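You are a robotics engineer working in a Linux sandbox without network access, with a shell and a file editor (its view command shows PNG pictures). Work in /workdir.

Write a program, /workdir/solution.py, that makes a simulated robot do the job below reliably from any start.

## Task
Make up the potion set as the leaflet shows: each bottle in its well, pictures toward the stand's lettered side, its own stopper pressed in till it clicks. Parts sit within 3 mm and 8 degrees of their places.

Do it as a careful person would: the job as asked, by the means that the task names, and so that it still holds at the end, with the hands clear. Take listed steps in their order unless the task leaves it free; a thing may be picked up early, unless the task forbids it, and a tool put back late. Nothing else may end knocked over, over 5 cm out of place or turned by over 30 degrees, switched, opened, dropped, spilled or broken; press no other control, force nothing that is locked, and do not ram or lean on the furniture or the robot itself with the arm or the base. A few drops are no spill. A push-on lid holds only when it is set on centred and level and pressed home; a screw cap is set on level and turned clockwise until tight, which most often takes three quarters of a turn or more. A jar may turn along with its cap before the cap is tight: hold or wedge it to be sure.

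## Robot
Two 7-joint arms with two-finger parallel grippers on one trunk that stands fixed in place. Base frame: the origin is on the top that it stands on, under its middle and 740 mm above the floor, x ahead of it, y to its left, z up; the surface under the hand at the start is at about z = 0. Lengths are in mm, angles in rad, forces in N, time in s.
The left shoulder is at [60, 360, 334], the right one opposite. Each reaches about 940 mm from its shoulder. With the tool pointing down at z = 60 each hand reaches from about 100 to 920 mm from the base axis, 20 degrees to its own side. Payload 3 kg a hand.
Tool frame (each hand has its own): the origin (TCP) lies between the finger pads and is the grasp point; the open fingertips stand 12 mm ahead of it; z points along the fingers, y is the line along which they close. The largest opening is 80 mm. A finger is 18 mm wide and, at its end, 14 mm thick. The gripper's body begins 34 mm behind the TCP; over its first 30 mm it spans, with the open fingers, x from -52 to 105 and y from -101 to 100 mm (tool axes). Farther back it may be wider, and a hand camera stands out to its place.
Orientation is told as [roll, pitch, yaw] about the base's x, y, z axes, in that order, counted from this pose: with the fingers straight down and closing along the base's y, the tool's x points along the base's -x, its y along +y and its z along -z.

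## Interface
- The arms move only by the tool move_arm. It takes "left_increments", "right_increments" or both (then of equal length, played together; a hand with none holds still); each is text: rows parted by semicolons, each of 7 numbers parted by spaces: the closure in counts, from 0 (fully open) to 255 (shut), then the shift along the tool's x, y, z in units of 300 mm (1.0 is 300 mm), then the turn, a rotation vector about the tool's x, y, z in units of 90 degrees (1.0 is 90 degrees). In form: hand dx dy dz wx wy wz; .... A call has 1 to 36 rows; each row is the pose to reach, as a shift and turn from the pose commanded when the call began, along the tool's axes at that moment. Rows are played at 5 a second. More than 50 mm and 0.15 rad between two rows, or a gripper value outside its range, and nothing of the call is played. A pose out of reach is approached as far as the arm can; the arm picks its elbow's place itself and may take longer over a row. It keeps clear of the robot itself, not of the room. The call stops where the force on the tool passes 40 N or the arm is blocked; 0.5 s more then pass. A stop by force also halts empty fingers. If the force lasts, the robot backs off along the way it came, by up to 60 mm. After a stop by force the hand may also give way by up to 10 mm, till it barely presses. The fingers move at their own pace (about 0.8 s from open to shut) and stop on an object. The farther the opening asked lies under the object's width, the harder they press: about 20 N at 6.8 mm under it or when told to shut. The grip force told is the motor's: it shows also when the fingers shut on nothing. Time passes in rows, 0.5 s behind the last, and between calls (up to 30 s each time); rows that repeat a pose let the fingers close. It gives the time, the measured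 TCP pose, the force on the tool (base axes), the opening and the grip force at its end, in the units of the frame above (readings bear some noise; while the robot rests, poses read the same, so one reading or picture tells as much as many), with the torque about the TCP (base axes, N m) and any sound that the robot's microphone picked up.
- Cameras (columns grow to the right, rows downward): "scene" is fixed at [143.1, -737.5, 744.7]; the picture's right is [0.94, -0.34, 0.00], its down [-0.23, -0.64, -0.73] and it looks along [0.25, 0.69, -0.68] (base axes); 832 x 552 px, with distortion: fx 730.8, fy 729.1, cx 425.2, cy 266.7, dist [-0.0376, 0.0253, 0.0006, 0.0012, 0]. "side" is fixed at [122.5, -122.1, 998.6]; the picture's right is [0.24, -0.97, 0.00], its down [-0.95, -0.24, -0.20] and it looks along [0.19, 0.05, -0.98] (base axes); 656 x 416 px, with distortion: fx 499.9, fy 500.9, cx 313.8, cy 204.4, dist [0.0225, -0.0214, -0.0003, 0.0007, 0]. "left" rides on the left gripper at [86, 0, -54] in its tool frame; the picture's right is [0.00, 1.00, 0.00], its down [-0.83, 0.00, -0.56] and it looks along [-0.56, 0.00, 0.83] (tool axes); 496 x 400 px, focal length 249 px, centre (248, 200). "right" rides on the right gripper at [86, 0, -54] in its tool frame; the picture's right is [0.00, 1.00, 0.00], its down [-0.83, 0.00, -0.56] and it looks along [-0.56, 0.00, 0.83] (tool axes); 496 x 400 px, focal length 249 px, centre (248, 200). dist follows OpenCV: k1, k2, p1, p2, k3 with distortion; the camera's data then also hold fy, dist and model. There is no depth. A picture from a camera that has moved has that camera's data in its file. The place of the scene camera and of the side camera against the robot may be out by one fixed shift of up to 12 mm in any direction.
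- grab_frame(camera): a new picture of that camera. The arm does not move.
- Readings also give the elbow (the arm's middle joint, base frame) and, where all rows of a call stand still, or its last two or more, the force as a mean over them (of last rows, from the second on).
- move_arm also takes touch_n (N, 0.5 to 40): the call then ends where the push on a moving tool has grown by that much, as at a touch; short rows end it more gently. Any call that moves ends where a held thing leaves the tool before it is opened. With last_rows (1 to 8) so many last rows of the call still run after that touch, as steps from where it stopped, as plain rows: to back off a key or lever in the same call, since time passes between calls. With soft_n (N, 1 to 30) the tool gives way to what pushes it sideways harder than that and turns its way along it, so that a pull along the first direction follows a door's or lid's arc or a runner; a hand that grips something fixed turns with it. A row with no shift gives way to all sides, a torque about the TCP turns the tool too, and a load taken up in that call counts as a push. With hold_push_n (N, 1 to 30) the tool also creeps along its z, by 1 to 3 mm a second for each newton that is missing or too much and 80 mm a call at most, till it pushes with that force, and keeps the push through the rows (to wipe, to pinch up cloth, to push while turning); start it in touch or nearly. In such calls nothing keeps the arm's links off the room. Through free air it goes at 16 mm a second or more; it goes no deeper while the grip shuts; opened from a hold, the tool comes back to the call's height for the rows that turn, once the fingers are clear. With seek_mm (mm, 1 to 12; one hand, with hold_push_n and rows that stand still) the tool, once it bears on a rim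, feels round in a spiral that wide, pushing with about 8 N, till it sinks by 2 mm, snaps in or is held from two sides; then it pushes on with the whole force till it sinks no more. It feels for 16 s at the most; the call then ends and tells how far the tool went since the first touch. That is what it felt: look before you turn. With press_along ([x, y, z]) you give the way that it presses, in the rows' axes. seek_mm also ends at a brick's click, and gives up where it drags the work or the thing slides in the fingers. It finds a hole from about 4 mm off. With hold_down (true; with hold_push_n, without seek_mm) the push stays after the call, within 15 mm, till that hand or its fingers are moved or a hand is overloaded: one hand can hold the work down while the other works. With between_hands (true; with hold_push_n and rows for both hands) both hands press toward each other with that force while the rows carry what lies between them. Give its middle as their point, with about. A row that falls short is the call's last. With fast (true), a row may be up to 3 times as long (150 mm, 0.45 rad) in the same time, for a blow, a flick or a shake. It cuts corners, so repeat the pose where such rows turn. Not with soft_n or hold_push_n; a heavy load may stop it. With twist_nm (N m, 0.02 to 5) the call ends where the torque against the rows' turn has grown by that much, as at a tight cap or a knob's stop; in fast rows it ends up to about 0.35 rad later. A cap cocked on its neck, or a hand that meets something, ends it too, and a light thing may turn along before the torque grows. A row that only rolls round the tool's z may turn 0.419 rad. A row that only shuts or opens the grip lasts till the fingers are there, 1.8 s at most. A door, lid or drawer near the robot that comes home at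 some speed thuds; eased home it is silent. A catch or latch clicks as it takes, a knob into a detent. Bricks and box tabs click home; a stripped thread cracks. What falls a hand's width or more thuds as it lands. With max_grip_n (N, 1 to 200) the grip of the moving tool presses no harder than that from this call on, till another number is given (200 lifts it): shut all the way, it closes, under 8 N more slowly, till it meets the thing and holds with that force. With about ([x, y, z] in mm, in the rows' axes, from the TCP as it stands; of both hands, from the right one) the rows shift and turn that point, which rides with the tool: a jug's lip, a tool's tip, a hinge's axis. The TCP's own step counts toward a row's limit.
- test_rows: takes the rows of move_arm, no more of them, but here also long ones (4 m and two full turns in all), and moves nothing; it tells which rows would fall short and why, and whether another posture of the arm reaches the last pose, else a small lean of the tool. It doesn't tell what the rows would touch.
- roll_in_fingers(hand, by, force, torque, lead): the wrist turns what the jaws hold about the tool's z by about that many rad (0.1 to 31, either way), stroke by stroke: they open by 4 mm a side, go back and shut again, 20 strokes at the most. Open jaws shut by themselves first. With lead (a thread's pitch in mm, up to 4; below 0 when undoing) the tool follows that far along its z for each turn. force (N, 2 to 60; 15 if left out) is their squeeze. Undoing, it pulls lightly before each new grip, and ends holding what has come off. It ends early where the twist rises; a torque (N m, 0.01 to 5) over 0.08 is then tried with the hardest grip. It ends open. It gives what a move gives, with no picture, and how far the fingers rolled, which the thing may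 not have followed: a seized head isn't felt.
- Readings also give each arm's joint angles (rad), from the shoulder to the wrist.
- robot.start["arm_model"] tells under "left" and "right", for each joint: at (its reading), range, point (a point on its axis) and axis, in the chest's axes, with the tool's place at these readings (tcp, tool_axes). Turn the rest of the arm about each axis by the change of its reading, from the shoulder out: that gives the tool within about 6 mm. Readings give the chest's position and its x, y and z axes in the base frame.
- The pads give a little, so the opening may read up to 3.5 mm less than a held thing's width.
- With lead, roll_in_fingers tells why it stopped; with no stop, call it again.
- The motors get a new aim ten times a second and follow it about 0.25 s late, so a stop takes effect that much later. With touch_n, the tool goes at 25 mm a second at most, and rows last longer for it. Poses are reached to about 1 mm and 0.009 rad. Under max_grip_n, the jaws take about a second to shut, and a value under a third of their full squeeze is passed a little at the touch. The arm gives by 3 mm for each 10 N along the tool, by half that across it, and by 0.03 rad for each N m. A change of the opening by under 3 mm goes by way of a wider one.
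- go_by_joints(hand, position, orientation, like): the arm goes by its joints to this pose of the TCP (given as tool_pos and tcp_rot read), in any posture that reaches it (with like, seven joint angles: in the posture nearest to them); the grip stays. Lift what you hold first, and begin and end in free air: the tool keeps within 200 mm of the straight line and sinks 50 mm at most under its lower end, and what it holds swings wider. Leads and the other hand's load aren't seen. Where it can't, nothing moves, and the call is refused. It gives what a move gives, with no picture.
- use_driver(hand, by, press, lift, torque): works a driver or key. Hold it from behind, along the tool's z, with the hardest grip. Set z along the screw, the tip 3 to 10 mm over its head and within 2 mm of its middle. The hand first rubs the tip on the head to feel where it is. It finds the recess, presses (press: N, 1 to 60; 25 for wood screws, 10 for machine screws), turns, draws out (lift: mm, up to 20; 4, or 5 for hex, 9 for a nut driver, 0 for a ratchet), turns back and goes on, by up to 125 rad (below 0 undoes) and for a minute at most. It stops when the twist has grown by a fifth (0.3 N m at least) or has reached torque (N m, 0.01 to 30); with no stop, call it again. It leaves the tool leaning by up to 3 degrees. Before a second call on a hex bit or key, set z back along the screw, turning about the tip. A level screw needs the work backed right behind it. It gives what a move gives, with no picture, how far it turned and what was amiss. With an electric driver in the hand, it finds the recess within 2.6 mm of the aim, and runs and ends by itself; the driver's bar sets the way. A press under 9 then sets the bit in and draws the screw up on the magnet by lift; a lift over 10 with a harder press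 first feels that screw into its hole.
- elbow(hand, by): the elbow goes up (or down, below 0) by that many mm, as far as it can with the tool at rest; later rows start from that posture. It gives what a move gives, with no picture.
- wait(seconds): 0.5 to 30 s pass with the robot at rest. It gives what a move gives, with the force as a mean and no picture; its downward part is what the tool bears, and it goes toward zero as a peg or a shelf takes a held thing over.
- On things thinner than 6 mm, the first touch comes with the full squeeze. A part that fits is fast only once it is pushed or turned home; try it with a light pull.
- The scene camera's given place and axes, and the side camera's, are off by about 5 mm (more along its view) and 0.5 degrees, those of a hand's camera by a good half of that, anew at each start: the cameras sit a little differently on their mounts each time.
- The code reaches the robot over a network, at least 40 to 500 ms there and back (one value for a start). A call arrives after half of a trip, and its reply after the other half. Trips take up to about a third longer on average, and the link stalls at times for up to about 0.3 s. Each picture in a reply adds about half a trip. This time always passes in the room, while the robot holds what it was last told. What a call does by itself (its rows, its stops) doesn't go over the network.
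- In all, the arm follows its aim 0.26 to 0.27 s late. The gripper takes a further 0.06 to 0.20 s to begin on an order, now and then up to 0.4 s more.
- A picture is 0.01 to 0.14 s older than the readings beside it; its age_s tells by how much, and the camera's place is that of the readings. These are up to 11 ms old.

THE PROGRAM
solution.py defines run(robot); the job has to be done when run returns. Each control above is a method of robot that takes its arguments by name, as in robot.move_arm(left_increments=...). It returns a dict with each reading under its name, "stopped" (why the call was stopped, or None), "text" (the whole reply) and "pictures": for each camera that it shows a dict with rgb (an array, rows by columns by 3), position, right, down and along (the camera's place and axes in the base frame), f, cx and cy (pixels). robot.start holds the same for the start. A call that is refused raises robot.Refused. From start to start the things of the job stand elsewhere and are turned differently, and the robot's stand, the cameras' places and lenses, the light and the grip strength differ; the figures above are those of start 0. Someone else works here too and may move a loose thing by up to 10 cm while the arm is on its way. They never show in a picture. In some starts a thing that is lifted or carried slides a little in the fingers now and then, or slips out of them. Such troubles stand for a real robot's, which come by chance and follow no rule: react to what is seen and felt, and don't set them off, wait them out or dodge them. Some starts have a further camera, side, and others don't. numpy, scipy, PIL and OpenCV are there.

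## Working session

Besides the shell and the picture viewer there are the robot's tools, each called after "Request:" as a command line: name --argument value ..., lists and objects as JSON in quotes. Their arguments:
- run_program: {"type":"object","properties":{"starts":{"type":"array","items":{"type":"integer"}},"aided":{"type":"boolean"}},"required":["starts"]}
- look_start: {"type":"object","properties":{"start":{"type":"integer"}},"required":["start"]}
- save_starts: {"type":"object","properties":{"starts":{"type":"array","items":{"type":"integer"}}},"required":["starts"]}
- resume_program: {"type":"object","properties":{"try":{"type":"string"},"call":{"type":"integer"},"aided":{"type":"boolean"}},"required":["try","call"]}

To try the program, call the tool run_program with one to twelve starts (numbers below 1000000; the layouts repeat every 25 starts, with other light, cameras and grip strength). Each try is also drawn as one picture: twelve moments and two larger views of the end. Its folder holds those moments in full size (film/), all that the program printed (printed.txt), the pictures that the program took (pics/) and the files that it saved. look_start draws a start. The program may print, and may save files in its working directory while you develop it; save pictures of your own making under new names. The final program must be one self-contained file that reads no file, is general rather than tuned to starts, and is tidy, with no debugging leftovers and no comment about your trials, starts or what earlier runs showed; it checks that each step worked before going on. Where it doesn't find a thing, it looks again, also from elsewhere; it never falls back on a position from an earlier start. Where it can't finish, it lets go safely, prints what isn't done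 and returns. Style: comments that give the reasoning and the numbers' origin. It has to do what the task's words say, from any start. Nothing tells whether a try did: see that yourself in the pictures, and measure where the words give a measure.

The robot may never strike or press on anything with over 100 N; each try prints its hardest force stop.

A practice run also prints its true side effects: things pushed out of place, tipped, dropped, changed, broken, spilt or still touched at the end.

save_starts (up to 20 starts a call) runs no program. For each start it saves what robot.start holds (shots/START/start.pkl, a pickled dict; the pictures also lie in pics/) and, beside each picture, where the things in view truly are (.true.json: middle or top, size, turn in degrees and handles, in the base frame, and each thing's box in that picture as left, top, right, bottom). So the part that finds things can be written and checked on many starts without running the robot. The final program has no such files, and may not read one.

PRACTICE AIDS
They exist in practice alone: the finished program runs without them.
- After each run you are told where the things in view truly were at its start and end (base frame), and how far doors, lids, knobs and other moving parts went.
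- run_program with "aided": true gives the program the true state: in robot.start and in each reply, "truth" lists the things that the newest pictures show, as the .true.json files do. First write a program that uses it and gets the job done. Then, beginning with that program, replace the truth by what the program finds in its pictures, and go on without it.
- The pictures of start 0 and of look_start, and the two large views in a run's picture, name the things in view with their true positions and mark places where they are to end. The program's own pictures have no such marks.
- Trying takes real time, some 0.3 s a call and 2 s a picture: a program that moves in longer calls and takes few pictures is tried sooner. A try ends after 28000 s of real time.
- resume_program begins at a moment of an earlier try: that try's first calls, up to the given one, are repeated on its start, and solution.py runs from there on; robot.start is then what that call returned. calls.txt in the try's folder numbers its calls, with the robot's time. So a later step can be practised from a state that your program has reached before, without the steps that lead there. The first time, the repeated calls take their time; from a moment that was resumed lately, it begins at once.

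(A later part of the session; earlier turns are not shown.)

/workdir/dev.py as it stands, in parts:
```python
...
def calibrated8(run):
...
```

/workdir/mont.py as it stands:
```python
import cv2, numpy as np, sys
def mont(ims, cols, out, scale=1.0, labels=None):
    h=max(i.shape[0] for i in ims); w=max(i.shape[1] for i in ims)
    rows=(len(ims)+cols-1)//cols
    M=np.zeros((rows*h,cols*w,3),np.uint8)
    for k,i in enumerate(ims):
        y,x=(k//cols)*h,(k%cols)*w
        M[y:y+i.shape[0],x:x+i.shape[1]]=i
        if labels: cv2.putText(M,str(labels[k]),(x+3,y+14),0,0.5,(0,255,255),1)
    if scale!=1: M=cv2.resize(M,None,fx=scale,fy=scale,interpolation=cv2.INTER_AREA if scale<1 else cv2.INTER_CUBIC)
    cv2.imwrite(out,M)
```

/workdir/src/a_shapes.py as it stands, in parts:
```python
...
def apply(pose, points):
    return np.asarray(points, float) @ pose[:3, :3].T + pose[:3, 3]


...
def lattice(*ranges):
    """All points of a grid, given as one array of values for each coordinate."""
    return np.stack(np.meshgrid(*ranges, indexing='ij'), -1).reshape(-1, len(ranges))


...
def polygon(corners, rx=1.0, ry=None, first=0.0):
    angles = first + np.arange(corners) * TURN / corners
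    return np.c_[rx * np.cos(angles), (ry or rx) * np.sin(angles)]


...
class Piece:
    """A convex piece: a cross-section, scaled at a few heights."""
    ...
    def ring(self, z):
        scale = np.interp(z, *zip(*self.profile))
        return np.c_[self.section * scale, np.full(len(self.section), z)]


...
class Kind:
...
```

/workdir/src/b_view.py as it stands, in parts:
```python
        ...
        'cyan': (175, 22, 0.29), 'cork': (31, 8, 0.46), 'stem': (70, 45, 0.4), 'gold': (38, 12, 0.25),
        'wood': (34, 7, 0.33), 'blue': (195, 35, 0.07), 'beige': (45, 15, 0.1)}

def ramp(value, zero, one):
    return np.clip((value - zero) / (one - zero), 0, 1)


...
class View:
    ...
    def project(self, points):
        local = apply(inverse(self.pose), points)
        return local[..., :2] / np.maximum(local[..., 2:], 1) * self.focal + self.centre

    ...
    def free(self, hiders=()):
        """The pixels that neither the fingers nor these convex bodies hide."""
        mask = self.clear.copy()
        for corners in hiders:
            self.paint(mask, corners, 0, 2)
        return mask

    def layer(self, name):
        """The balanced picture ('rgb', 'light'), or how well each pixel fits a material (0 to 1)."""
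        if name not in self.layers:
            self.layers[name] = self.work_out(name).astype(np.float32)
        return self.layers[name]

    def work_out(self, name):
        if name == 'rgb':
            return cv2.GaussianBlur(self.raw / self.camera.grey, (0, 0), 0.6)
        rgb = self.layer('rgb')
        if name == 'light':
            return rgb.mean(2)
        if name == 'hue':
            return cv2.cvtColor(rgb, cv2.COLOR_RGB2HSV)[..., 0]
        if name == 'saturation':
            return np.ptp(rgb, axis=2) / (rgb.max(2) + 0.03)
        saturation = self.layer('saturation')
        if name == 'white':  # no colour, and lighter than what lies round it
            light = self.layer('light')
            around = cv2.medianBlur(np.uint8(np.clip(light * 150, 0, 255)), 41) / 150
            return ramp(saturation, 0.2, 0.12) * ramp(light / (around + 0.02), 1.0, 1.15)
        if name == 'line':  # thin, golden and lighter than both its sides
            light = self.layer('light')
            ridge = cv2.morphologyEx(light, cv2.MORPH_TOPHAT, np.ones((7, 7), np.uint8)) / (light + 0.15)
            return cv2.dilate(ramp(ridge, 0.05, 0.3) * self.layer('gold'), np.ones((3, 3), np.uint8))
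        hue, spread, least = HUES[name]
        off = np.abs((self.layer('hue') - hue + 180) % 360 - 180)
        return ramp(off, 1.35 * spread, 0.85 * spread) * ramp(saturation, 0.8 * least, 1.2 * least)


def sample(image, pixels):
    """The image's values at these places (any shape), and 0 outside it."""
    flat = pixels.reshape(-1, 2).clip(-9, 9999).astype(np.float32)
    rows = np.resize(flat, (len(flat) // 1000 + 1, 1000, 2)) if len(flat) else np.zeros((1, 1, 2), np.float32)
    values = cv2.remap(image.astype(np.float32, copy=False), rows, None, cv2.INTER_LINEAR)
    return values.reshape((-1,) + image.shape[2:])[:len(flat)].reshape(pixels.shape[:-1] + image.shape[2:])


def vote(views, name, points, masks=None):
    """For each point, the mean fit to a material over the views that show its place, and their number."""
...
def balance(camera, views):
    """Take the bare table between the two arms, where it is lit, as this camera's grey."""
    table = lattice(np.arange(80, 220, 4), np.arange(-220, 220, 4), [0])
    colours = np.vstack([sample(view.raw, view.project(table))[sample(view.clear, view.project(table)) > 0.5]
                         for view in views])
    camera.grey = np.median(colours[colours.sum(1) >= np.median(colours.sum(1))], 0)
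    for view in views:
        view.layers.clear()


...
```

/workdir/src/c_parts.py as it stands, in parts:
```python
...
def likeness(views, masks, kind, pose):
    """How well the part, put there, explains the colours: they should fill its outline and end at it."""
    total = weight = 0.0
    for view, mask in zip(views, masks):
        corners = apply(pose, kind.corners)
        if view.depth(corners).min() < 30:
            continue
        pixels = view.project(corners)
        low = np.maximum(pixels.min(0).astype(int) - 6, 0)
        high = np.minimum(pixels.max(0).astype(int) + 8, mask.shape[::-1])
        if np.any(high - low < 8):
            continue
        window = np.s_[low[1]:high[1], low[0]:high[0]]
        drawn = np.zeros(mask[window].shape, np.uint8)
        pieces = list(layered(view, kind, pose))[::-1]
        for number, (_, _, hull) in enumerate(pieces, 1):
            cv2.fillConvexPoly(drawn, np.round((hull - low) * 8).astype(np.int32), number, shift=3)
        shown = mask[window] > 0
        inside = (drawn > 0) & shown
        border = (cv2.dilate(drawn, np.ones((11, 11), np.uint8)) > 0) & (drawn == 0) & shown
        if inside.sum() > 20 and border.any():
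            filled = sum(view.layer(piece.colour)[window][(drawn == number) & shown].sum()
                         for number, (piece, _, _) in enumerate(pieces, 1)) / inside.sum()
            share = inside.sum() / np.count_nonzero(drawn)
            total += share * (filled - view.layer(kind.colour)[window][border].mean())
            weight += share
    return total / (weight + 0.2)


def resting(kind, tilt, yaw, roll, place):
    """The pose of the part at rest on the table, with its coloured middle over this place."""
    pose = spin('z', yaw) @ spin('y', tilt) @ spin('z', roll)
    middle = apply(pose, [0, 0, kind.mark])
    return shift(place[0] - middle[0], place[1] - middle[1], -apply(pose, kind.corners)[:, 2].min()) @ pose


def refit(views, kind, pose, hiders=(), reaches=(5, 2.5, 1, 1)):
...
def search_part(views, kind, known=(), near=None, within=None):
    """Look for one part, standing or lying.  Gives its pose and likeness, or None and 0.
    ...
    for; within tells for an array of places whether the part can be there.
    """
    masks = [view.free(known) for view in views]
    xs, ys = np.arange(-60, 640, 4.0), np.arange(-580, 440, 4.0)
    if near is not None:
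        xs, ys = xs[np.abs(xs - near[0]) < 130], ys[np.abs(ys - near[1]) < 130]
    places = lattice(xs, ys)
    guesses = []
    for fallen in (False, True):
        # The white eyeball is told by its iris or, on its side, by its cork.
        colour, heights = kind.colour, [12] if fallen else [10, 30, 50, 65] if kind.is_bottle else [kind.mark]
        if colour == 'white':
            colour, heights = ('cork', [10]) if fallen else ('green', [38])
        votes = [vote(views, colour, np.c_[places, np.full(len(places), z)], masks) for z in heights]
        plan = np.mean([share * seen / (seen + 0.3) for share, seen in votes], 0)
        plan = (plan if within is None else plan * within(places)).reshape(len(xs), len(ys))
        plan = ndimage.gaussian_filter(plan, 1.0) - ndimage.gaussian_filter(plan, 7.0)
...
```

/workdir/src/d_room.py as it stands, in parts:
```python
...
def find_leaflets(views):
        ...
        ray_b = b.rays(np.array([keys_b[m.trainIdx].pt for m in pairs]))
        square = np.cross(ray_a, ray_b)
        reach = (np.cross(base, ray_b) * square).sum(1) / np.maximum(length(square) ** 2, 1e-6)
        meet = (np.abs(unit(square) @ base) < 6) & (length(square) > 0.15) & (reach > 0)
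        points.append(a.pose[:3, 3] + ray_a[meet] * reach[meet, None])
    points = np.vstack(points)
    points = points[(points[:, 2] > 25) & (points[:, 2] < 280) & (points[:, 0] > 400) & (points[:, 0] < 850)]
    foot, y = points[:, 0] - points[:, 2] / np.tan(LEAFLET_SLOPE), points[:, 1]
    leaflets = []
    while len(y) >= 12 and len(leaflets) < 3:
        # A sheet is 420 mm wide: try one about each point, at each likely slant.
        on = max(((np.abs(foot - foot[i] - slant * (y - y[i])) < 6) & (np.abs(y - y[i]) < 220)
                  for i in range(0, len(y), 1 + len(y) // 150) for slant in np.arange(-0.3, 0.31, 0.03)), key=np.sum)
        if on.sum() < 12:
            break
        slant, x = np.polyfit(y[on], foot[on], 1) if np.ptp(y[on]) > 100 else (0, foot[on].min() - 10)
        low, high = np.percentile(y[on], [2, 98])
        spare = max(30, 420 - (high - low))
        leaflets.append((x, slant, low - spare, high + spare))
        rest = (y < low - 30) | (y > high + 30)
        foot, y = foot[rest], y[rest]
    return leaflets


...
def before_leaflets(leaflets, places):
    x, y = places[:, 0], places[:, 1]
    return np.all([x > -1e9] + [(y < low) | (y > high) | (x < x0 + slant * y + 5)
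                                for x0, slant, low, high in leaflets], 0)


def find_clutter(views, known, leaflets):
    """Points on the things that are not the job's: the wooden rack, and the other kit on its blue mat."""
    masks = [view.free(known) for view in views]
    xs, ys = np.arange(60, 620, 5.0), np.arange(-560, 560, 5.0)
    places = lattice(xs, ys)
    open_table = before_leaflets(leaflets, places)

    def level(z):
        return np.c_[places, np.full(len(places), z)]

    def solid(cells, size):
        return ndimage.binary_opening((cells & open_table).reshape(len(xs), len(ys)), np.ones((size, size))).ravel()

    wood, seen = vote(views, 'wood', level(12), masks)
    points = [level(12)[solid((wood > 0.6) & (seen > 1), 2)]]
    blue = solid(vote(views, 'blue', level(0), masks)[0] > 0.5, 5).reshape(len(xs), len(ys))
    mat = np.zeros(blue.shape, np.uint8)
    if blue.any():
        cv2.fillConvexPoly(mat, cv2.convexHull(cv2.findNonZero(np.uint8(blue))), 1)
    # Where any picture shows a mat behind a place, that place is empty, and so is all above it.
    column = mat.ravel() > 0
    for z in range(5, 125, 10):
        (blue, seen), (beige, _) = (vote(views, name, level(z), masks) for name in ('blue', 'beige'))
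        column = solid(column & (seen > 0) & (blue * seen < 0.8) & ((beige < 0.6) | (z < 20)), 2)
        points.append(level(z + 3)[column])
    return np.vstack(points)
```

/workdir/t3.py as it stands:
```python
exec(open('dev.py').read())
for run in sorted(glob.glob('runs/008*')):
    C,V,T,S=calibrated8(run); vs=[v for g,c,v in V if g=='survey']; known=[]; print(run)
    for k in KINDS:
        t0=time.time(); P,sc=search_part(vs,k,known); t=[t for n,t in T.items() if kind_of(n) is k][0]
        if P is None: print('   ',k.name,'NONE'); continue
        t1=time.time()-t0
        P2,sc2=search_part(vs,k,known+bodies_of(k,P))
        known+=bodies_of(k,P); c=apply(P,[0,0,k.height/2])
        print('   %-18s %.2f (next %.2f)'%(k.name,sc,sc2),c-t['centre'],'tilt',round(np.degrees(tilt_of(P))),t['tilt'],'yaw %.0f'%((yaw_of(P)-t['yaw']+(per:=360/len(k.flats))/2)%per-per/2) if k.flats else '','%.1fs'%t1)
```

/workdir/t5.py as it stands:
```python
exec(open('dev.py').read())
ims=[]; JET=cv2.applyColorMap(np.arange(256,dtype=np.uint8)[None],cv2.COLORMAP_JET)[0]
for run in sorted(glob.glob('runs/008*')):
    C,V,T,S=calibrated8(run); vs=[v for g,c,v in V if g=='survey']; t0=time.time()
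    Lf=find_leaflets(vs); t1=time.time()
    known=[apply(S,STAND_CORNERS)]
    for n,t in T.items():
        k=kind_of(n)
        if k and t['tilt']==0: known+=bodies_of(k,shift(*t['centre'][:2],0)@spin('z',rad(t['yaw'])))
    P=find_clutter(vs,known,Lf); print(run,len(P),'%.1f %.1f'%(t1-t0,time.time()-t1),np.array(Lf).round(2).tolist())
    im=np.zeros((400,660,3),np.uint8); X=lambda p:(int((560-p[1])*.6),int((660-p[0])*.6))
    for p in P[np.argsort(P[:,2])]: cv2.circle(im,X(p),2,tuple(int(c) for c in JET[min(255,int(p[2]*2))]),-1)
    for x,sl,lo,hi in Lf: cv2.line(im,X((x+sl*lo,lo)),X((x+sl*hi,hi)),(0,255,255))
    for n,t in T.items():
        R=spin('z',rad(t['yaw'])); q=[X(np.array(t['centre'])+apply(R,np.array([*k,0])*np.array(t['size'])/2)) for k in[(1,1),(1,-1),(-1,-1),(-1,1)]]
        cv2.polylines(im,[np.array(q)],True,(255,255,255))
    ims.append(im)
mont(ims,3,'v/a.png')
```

View /workdir/v/a.png

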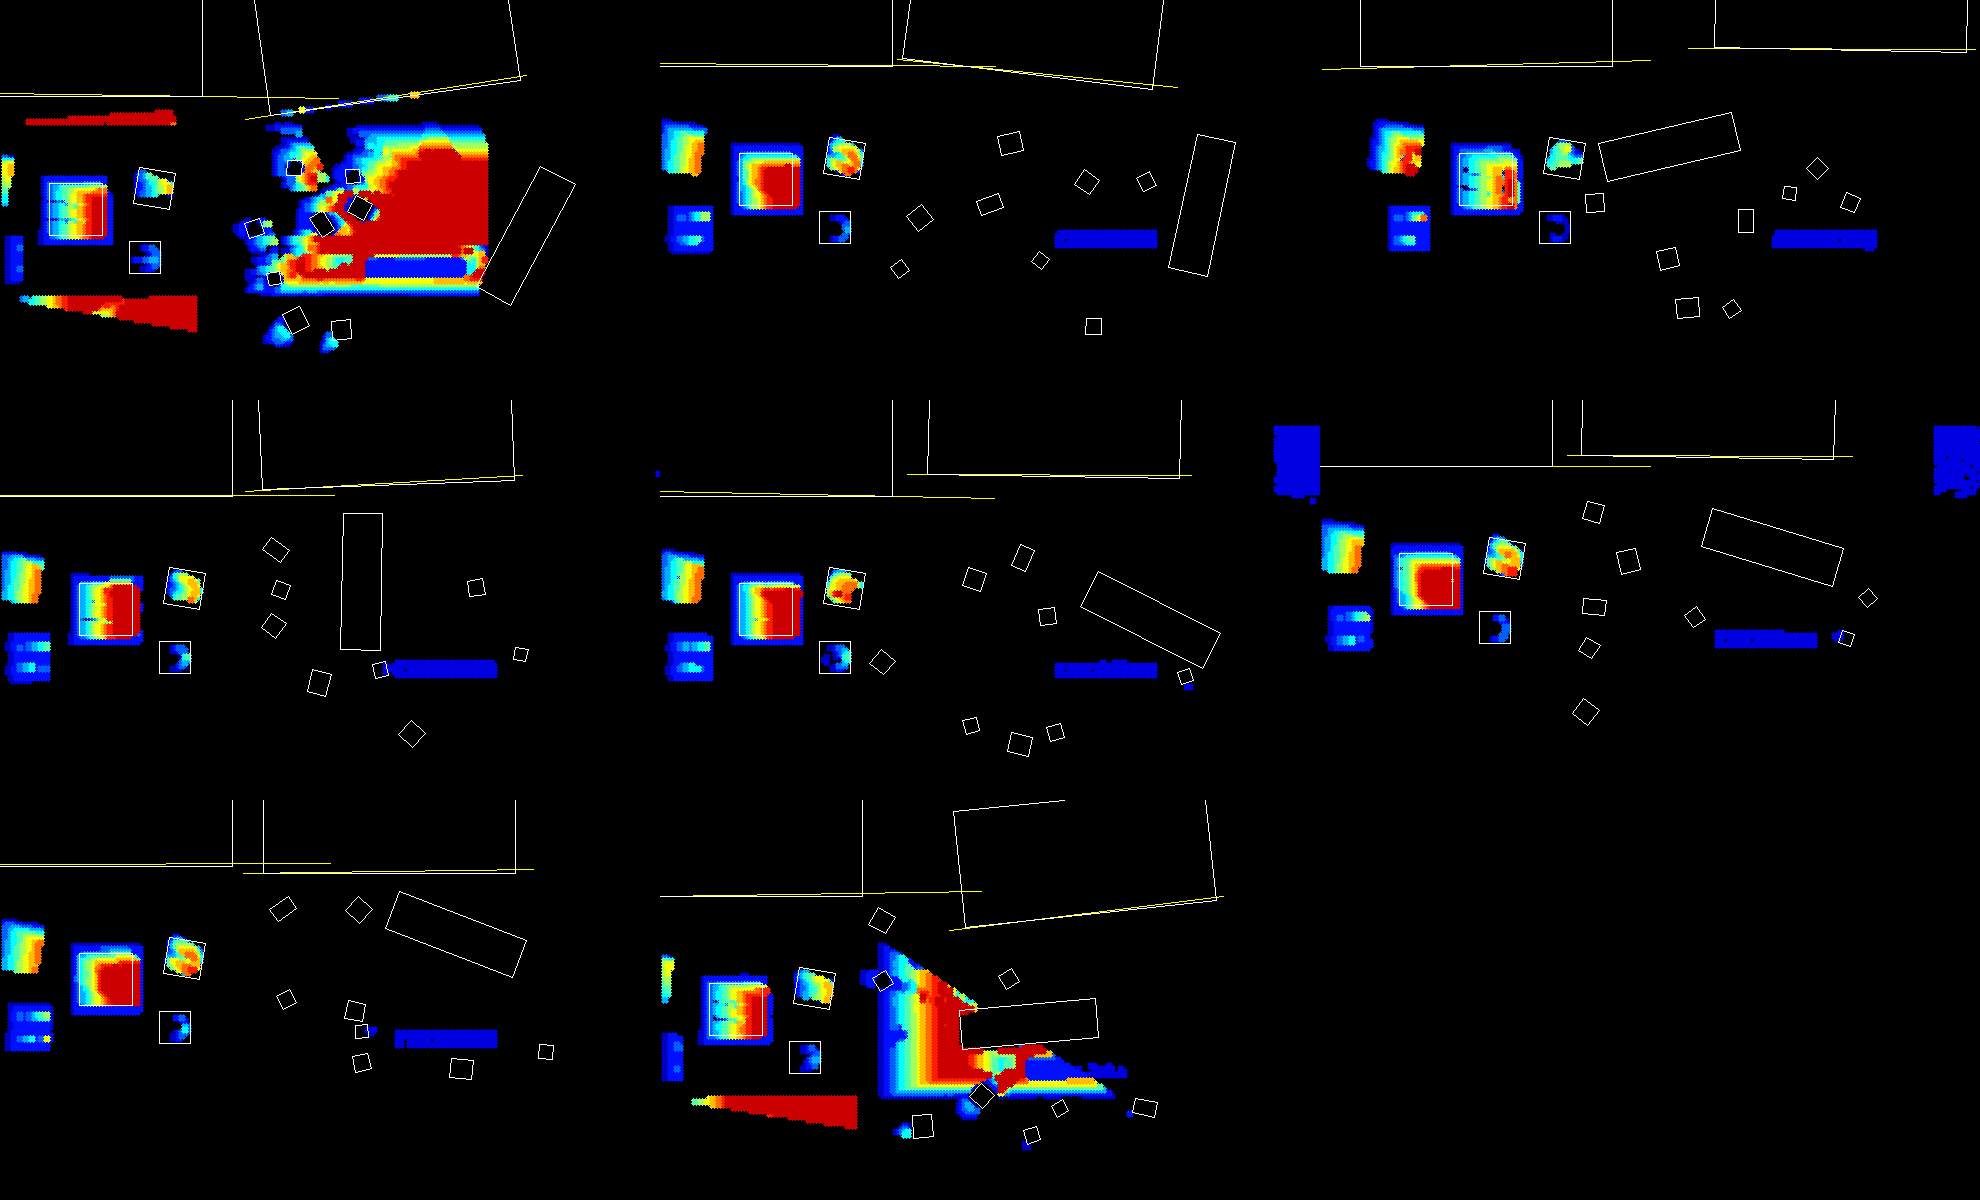

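```bash
cd /workdir && python - <<'E'
s=open('src/b_view.py').read()
s=s.replace("'wood': (34, 7, 0.33), 'blue': (195, 35, 0.07), 'beige': (45, 15, 0.1)}","'wood': (34, 7, 0.33), 'blue': (195, 35, 0.12)}")
s=s.replace('''        if name == 'line':''','''        if name == 'pale':
            return ramp(saturation, 0.14, 0.09) * ramp(self.layer('light'), 0.25, 0.4)
        if name == 'line':''')
open('src/b_view.py','w').write(s)
s=open('src/d_room.py').read()
s=s[:s.index('def find_clutter')]+'''# The other kit's one tall part, a white ghost 96 mm high; the rest of that kit stays under 50 mm.
GHOST = Kind('ghost', 'pale', [Piece('pale', CIRCLE, [(0, 30), (40, 27), (70, 23), (84, 16), (96, 4)])], 45)


def find_clutter(views, known, leaflets):
    """Points on the things that are not the job's: the wooden rack, and the other kit on its blue mat."""
    masks = [view.free(known) for view in views]
    xs, ys = np.arange(60, 620, 5.0), np.arange(-480, 560, 5.0)
    places = lattice(xs, ys)

    def level(z):
        return np.c_[places, np.full(len(places), z)]

    def solid(cells, size):
        cells = (cells & before_leaflets(leaflets, places)).reshape(len(xs), len(ys))
        return ndimage.binary_opening(cells, np.ones((size, size)))

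    wood, seen = vote(views, 'wood', level(12), masks)
    points = [level(12)[solid((wood > 0.6) & (seen > 1), 2).ravel()]]
    patches, count = ndimage.label(solid(vote(views, 'blue', level(0), masks)[0] > 0.4, 2))
    if count:
        mat = np.zeros(patches.shape, np.uint8)
        blue = patches == 1 + np.bincount(patches[patches > 0] - 1).argmax()
        cv2.fillConvexPoly(mat, cv2.convexHull(cv2.findNonZero(np.uint8(blue))), 1)
        # A place on the mat is empty if any picture shows blue behind it.
        blue, seen = vote(views, 'blue', level(5), masks)
        taken = solid(ndimage.binary_erosion(mat, iterations=2).ravel() & (seen > 1) & (blue * seen < 0.5), 4)
        points += [level(z)[(taken & ~ndimage.binary_erosion(taken)).ravel()] for z in (8, 18)]
        points += [level(z)[ndimage.binary_erosion(taken, iterations=n).ravel()] for z, n in ((32, 1), (48, 3))]
        ghost, score = search_part(views, GHOST, known, within=lambda at: sample(mat, (at - places[0])[:, ::-1] / 5))
        if score > 0.15:
            points += [apply(ghost, GHOST.pieces[0].ring(z) * [1.1, 1.1, 1.03]) for z in range(0, 97, 6)]
    return np.vstack(points)
'''
s=s.replace('''        spare = max(30, 420 - (high - low))
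        leaflets.append((x, slant, low - spare, high + spare))
''','''        # What was not seen of a sheet may lie to either side, but not in front of another sheet.
        spare = max(30, 420 - (high - low))
        leaflets.append((x, slant, max([low - spare] + [end for end in taken if end < low]),
                         min([high + spare] + [end for end in taken if end > high])))
        taken += [low, high]
''').replace("    leaflets = []\n","    leaflets, taken = [], []\n")
open('src/d_room.py','w').write(s)
s=open('src/c_parts.py').read()
s=s.replace("    for fallen in (False, True):","    for fallen in (False, True) if kind.rests else (False,):")
s=s.replace('''            filled = sum(view.layer(piece.colour)[window][(drawn == number) & shown].sum()
                         for number, (piece, _, _) in enumerate(pieces, 1)) / inside.sum()
            share = inside.sum() / np.count_nonzero(drawn)
            total += share * (filled - view.layer(kind.colour)[window][border].mean())
            weight += share
    return total / (weight + 0.2)
''','''            share = inside.sum() / np.count_nonzero(drawn)
            for number, (piece, _, _) in enumerate(pieces, 1):
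                fits = view.layer(piece.colour)[window][(drawn == number) & shown]
                tally[piece.colour] += share / inside.sum() * np.array([fits.sum(), fits.size])
            spill += share * view.layer(kind.colour)[window][border].mean()
            weight += share
    if weight == 0:
        return 0.0
    # Each colour has to be there: a small piece such as the iris counts for more than its area.
    filled, area = np.array([row for row in tally.values() if row[1] > 0]).T
    filled = np.exp(np.average(np.log(filled / area + 0.05), weights=area ** 0.5)) - 0.05
    return (filled * weight - 1.3 * spill) / (weight + 0.2)
''').replace("    total = weight = 0.0\n","    tally = {piece.colour: np.zeros(2) for piece in kind.pieces}\n    spill = weight = 0.0\n")
open('src/c_parts.py','w').write(s)
E
timeout 200 python t5.py | cut -c1-120; timeout 400 python t3.py | grep -E "eyeball|square|pumpkin" | sort | cut -c1-80
```

```text
runs/008_start1 1237 0.6 1.1 [[484.56, -0.16, -317.05, 150.78], [496.18, 0.01, 102.95, 680.56]]
runs/008_start13 2278 0.4 1.0 [[544.44, 0.1, -301.72, 164.83], [548.57, 0.01, 118.28, 680.35]]
runs/008_start15 2412 0.5 1.2 [[580.32, 0.01, -532.28, -54.18], [559.57, -0.03, 8.87, 555.04]]
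runs/008_start16 1905 0.6 1.0 [[516.34, -0.06, -311.52, 150.58], [500.66, 0.0, 108.48, 632.0]]
runs/008_start18 2080 0.5 0.9 [[535.45, 0.0, -326.3, 147.94], [496.45, 0.02, 93.7, 634.66]]
runs/008_start2 1920 0.4 1.0 [[566.77, 0.0, -328.0, 146.73], [549.72, -0.0, 92.0, 635.6]]
runs/008_start21 2243 0.4 1.0 [[540.09, -0.01, -329.76, 154.41], [554.11, -0.0, 90.24, 611.57]]
runs/008_start7 1466 0.5 1.0 [[452.5, -0.13, -379.03, 77.4], [508.37, -0.02, 40.97, 683.34]]
   eyeball stopper    0.26 (next 0.17) [ 0.01 -0.08 -0.5 ] tilt 0 0  0.9s
   eyeball stopper    0.32 (next 0.21) [-0.98  0.22 -0.5 ] tilt 0 0  0.9s
   eyeball stopper    0.38 (next 0.11) [ 0.34 -0.33  1.26] tilt 93 89  0.9s
   eyeball stopper    0.38 (next 0.27) [-0.46  0.4  -0.5 ] tilt 0 0  0.9s
   eyeball stopper    0.41 (next 0.15) [-0.61 -0.05 -0.5 ] tilt 0 0  1.0s
   eyeball stopper    0.44 (next 0.10) [-0.73 -1.17 -0.5 ] tilt 0 0  1.0s
   eyeball stopper    0.52 (next 0.09) [-0.21  0.26 -0.5 ] tilt 0 0  0.9s
   eyeball stopper    0.60 (next 0.12) [ 1.57 -1.13 -0.5 ] tilt 0 0  0.9s
   pumpkin stopper    0.54 (next 0.20) [-0.6   0.35  0.  ] tilt 0 0  1.1s
   pumpkin stopper    0.58 (next 0.20) [-0.08 -0.07 -0.  ] tilt 0 0  1.1s
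   pumpkin stopper    0.59 (next 0.14) [-0.37 -0.02  0.  ] tilt 0 0  1.0s
   pumpkin stopper    0.61 (next 0.17) [-0.48  0.19  0.  ] tilt 0 0  1.1s
   pumpkin stopper    0.68 (next 0.18) [-0.17 -1.15  0.  ] tilt 0 0  1.1s
   pumpkin stopper    0.69 (next 0.32) [-0.07  0.66  0.  ] tilt 0 0  1.3s
   pumpkin stopper    0.70 (next 0.18) [-0.51  0.02  0.  ] tilt 0 0  1.1s
   pumpkin stopper    0.72 (next 0.17) [ 0.67  0.63 -0.  ] tilt 0 0  1.2s
   square bottle      0.45 (next 0.22) [-0.28  0.15 -0.  ] tilt 0 0 yaw 2 1.0s
   square bottle      0.53 (next 0.27) [ 0.13 -0.66  0.  ] tilt 0 0 yaw 2 1.1s
   square bottle      0.58 (next 0.26) [-1.1   0.16  0.  ] tilt 0 0 yaw 1 1.3s
   square bottle      0.59 (next 0.21) [ 0.44 -1.26 -0.  ] tilt 0 0 yaw 1 1.0s
   square bottle      0.65 (next 0.18) [-0.54  0.46  0.  ] tilt 0 0 yaw -0 1.0s
   square bottle      0.65 (next 0.22) [ 0.29 -0.55  0.  ] tilt 0 0 yaw 0 1.0s
   square bottle      0.66 (next 0.23) [0.99 0.65 0.  ] tilt 0 0 yaw 0 1.0s
   square bottle      0.73 (next 0.25) [-0.84  0.47  0.  ] tilt 0 0 yaw -2 0.9s
```

View /workdir/v/a.png

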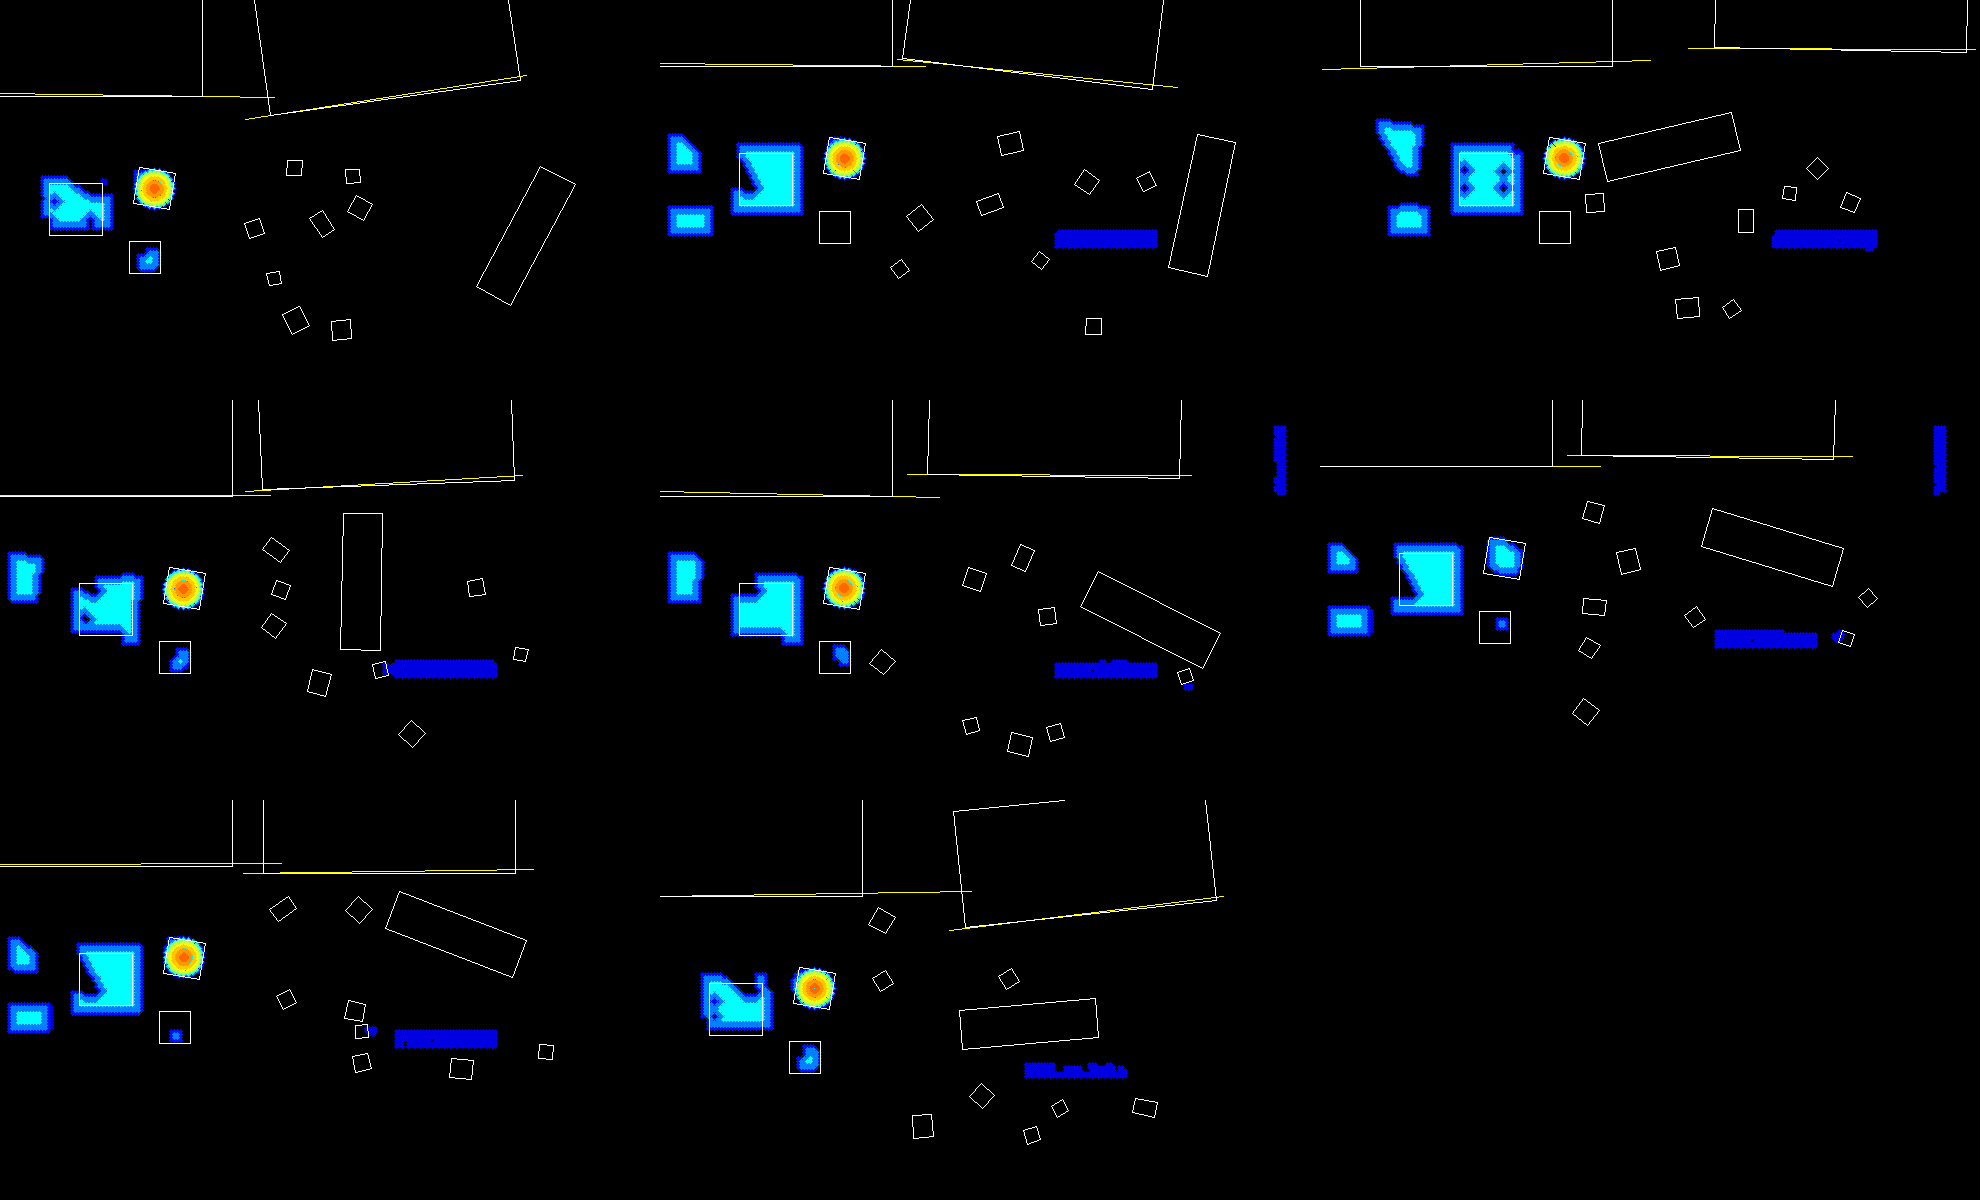

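```bash
cd /workdir && python - <<'E'
s=open('src/b_view.py').read()
s=s.replace("'wood': (34, 7, 0.33)","'wood': (35, 9, 0.26)")
s=s.replace('''        saturation = self.layer('saturation')
        if name == 'white':''','''        saturation = self.layer('saturation')
        if name in ('white', 'pale'):  # white that burns out in the picture has no colour cast to take off
            saturation = np.minimum(saturation, np.where(self.raw.max(2) > 225, np.ptp(self.raw, axis=2) / 255, 1))
        if name == 'white':''')
open('src/b_view.py','w').write(s)
s=open('src/d_room.py').read()
s=s.replace('''        # A place on the mat is empty if any picture shows blue behind it.
        blue, seen = vote(views, 'blue', level(5), masks)
        taken = solid(ndimage.binary_erosion(mat, iterations=2).ravel() & (seen > 1) & (blue * seen < 0.5), 4)
        points += [level(z)[(taken & ~ndimage.binary_erosion(taken)).ravel()] for z in (8, 18)]
        points += [level(z)[ndimage.binary_erosion(taken, iterations=n).ravel()] for z, n in ((32, 1), (48, 3))]
''','''        # Something stands where no picture shows the blue; a cone over that place covers it.
        blue, seen = vote(views, 'blue', level(1), masks)
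        taken = solid(ndimage.binary_erosion(mat).ravel() & (seen > 0) & (blue < 0.2), 5)
        points += [level(z)[(ndimage.distance_transform_edt(taken) > n).ravel()]
                   for z, n in ((10, 0), (28, 1.5), (48, 3))]
''').replace("(wood > 0.6) & (seen > 1), 2)","(wood > 0.7) & (seen > 1), 3)")
open('src/d_room.py','w').write(s)
E
timeout 200 python t5.py >/dev/null; python -c "
import cv2; im=cv2.imread('v/a.png'); cv2.imwrite('v/a.png',cv2.resize(im,None,fx=.7,fy=.7,interpolation=cv2.INTER_AREA))"
```

```text
(no output)
```

View /workdir/v/a.png

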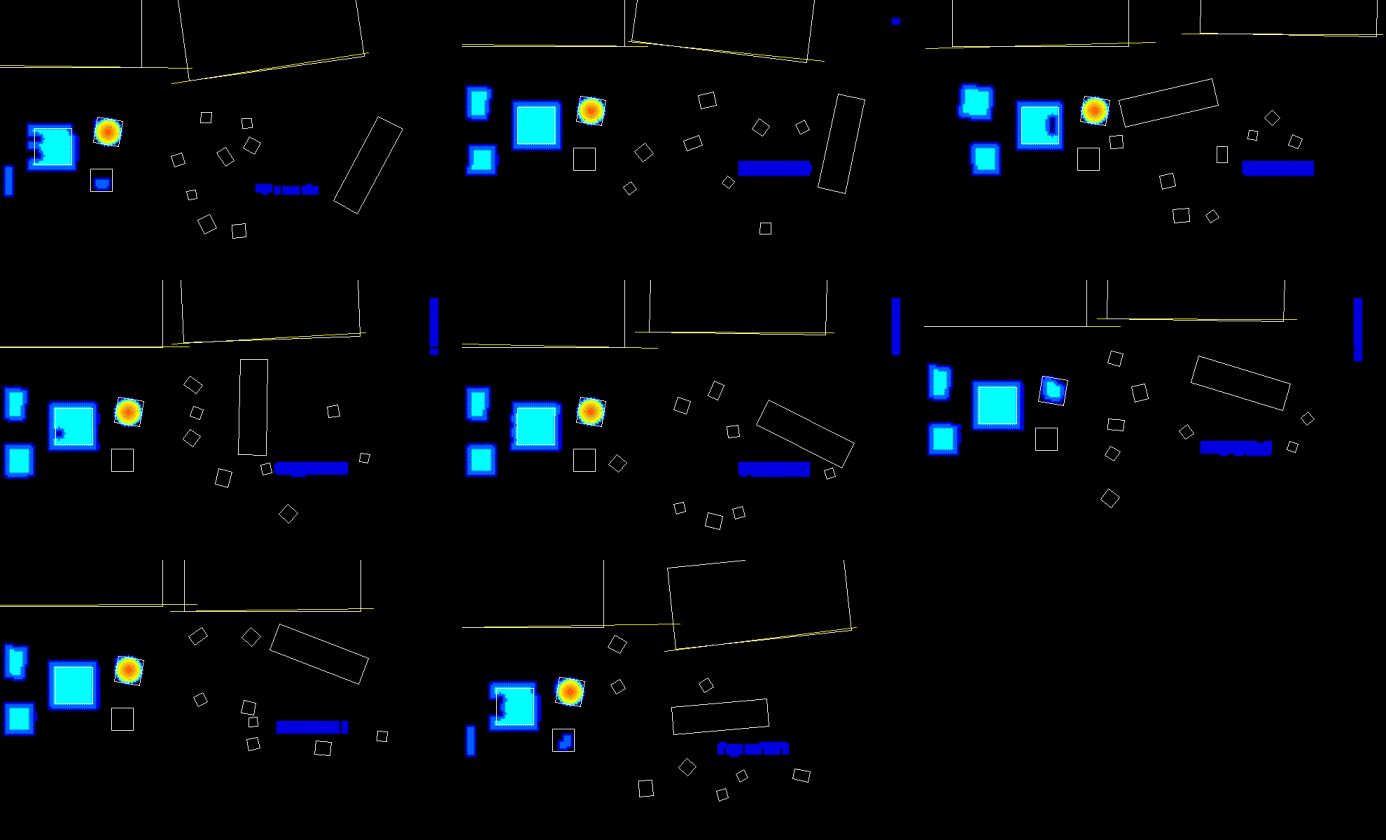

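```bash
cd /workdir && cat > t6.py <<'E'
exec(open('dev.py').read())
for s in (1,2,7,16):
    C,V,T,S=calibrated8(f'runs/008_start{s}'); vs=[v for g,c,v in V if g=='survey']
    g=np.array(T['ghost shade']['centre']); h=np.array(T['witch hat']['centre'])
    rack={1:(222,-185),7:(222,-185),2:(268,-165),16:(215,-170)}[s]
    for n,P in dict(ghost=g+lattice([-8,0,8],[-8,0,8],[0]),hat=np.c_[h[:2]+polygon(12,21),np.ones(12)],mat=np.c_[h[:2]+polygon(12,36),np.ones(12)],rack=np.array([*rack,12])+lattice([-9,9],range(-60,60,10),[0])).items():
        print(s,n,' | '.join('%3.0f %.2f %.2f'%tuple(np.median(sample(v.layer(l),v.project(P))) for l in('hue','saturation','light')) for v in vs if sample(v.clear,v.project(P)).mean()>.8))
    print(search_part(vs,GHOST,near=g)[1])
E
python t6.py
```

```text
1 ghost  21 0.09 0.62 | 213 0.05 1.25 | 239 0.02 1.16 |  23 0.09 0.55
1 hat 297 0.05 0.24 | 294 0.02 0.36
1 mat 201 0.23 0.92 | 200 0.22 0.71
1 rack  83 0.08 0.68 | 108 0.05 0.83 |  45 0.11 0.89
0.5602205344492628
2 ghost  17 0.04 0.81 | 235 0.02 1.18 |  21 0.13 0.54
2 hat 331 0.04 0.27 | 339 0.02 0.45
2 mat 199 0.20 0.88 | 197 0.19 0.61
2 rack  32 0.39 0.52 |  35 0.28 0.93 |  35 0.34 0.75
0.2071119089492938
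7 ghost  24 0.10 0.48 | 224 0.02 1.35 |  24 0.10 0.57
7 hat 315 0.04 0.22 | 260 0.02 0.42
7 mat 201 0.23 0.85 | 200 0.22 0.82
7 rack  63 0.08 0.76 |  75 0.06 0.86 |  41 0.12 0.79
0.559583529960068
16 ghost  13 0.03 0.73 | 240 0.03 1.21 | 289 0.02 0.94 |  17 0.10 0.53
16 hat 265 0.04 0.18 | 277 0.01 0.35
16 mat 200 0.22 0.67 | 200 0.21 0.62
16 rack  33 0.42 0.79 |  33 0.37 0.90 |  35 0.42 0.87
0.6219748493018491
```

```bash
cd /workdir && cat > t6.py <<'E'
exec(open('dev.py').read())
ims=[]
for s in (1,2):
    C,V,T,S=calibrated8(f'runs/008_start{s}'); vs=[v for g,c,v in V if g=='survey']
    for i,l in ((2,'wood'),(6,'pale')):
        v=vs[i]; ims.append(np.uint8(np.clip(v.layer('rgb')*170,0,255))[::-1,::-1,::-1].copy()); ims.append(cv2.cvtColor(np.uint8(v.layer(l)[::-1,::-1]*255),8))
    if s==1: v=vs[2]; print([[round(float(np.median(v.layer(l)[::-1,::-1][228:232,215:330])),2) for l in('hue','saturation','light')]])
mont(ims,4,'v/a.png',.8)
E
python t6.py
```

```text
[[44.74, 0.27, 0.91]]
```

View /workdir/v/a.png

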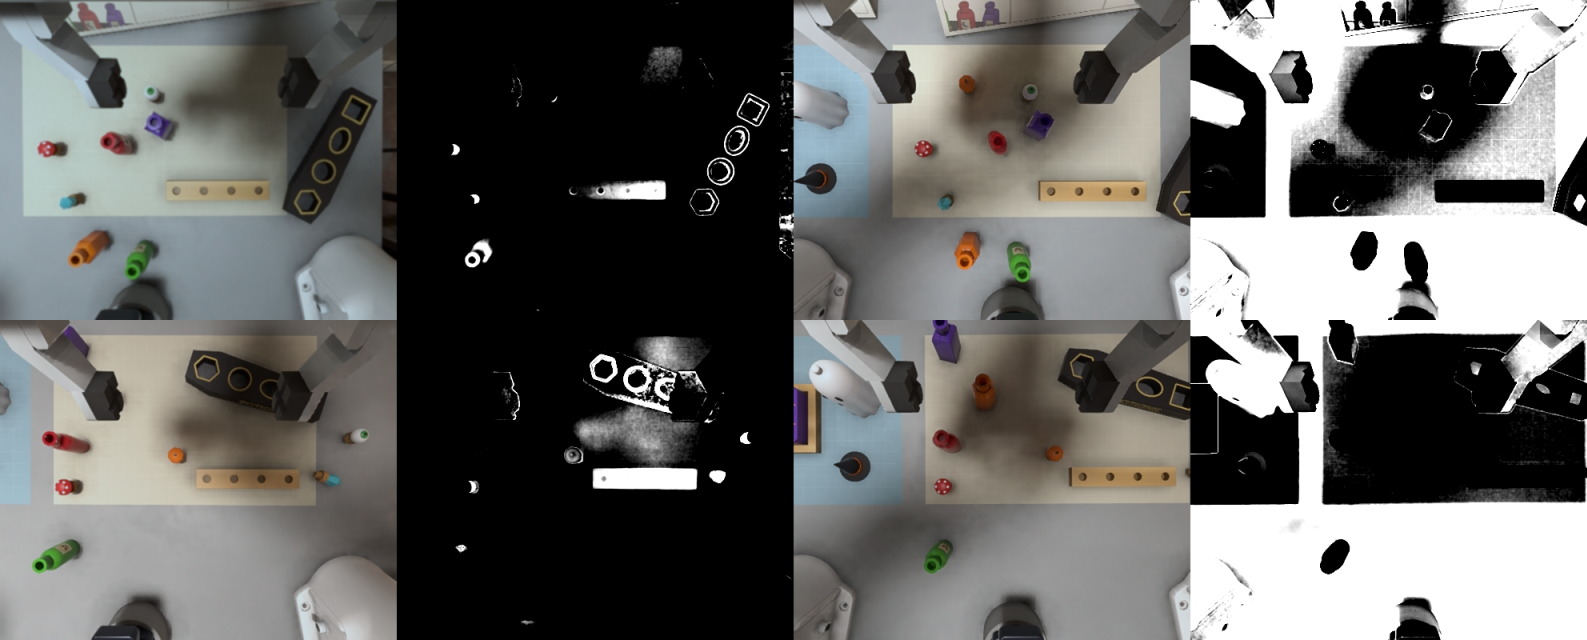

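```bash
cd /workdir && python - <<'E'
s=open('src/b_view.py').read()
s=s.replace("lattice(np.arange(80, 220, 4), np.arange(-220, 220, 4), [0])","lattice(np.arange(50, 155, 3), np.arange(-230, 230, 3), [0])")
s=s.replace("ramp(saturation, 0.14, 0.09) * ramp(self.layer('light'), 0.25, 0.4)","ramp(saturation, 0.2, 0.12) * ramp(self.layer('light'), 0.25, 0.4) * (1 - self.layer('blue'))")
open('src/b_view.py','w').write(s)
s=open('src/d_room.py').read()
s=s.replace('''        blue, seen = vote(views, 'blue', level(1), masks)
        taken = solid(ndimage.binary_erosion(mat).ravel() & (seen > 0) & (blue < 0.2), 5)
''','''        hidden = [(seen > 0) & (blue < 0.2) for blue, seen in (vote(views, 'blue', level(z), masks) for z in (3, 14))]
        taken = solid(ndimage.binary_erosion(mat).ravel() & np.any(hidden, 0), 4)
''').replace("if score > 0.15:","if score > 0.05:")
open('src/d_room.py','w').write(s)
E
timeout 200 python t5.py >/dev/null; python -c "
import cv2; im=cv2.imread('v/a.png'); cv2.imwrite('v/a.png',cv2.resize(im,None,fx=.7,fy=.7,interpolation=cv2.INTER_AREA))";  timeout 400 python t3.py | grep -E "eyeball" | sort | cut -c1-80
```

```text
   eyeball stopper    0.28 (next 0.10) [ 0.   -0.09 -0.5 ] tilt 0 0  1.0s
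   eyeball stopper    0.35 (next 0.18) [-1.02  0.21 -0.5 ] tilt 0 0  1.0s
   eyeball stopper    0.41 (next 0.10) [ 0.34 -0.31  1.21] tilt 93 89  0.9s
   eyeball stopper    0.41 (next 0.14) [-0.61 -0.09 -0.5 ] tilt 0 0  1.0s
   eyeball stopper    0.41 (next 0.22) [-0.45  0.41 -0.5 ] tilt 0 0  1.0s
   eyeball stopper    0.44 (next 0.09) [-0.73 -1.17 -0.5 ] tilt 0 0  1.0s
   eyeball stopper    0.52 (next 0.09) [-0.21  0.26 -0.5 ] tilt 0 0  0.9s
   eyeball stopper    0.60 (next 0.12) [ 1.57 -1.13 -0.5 ] tilt 0 0  0.9s
```

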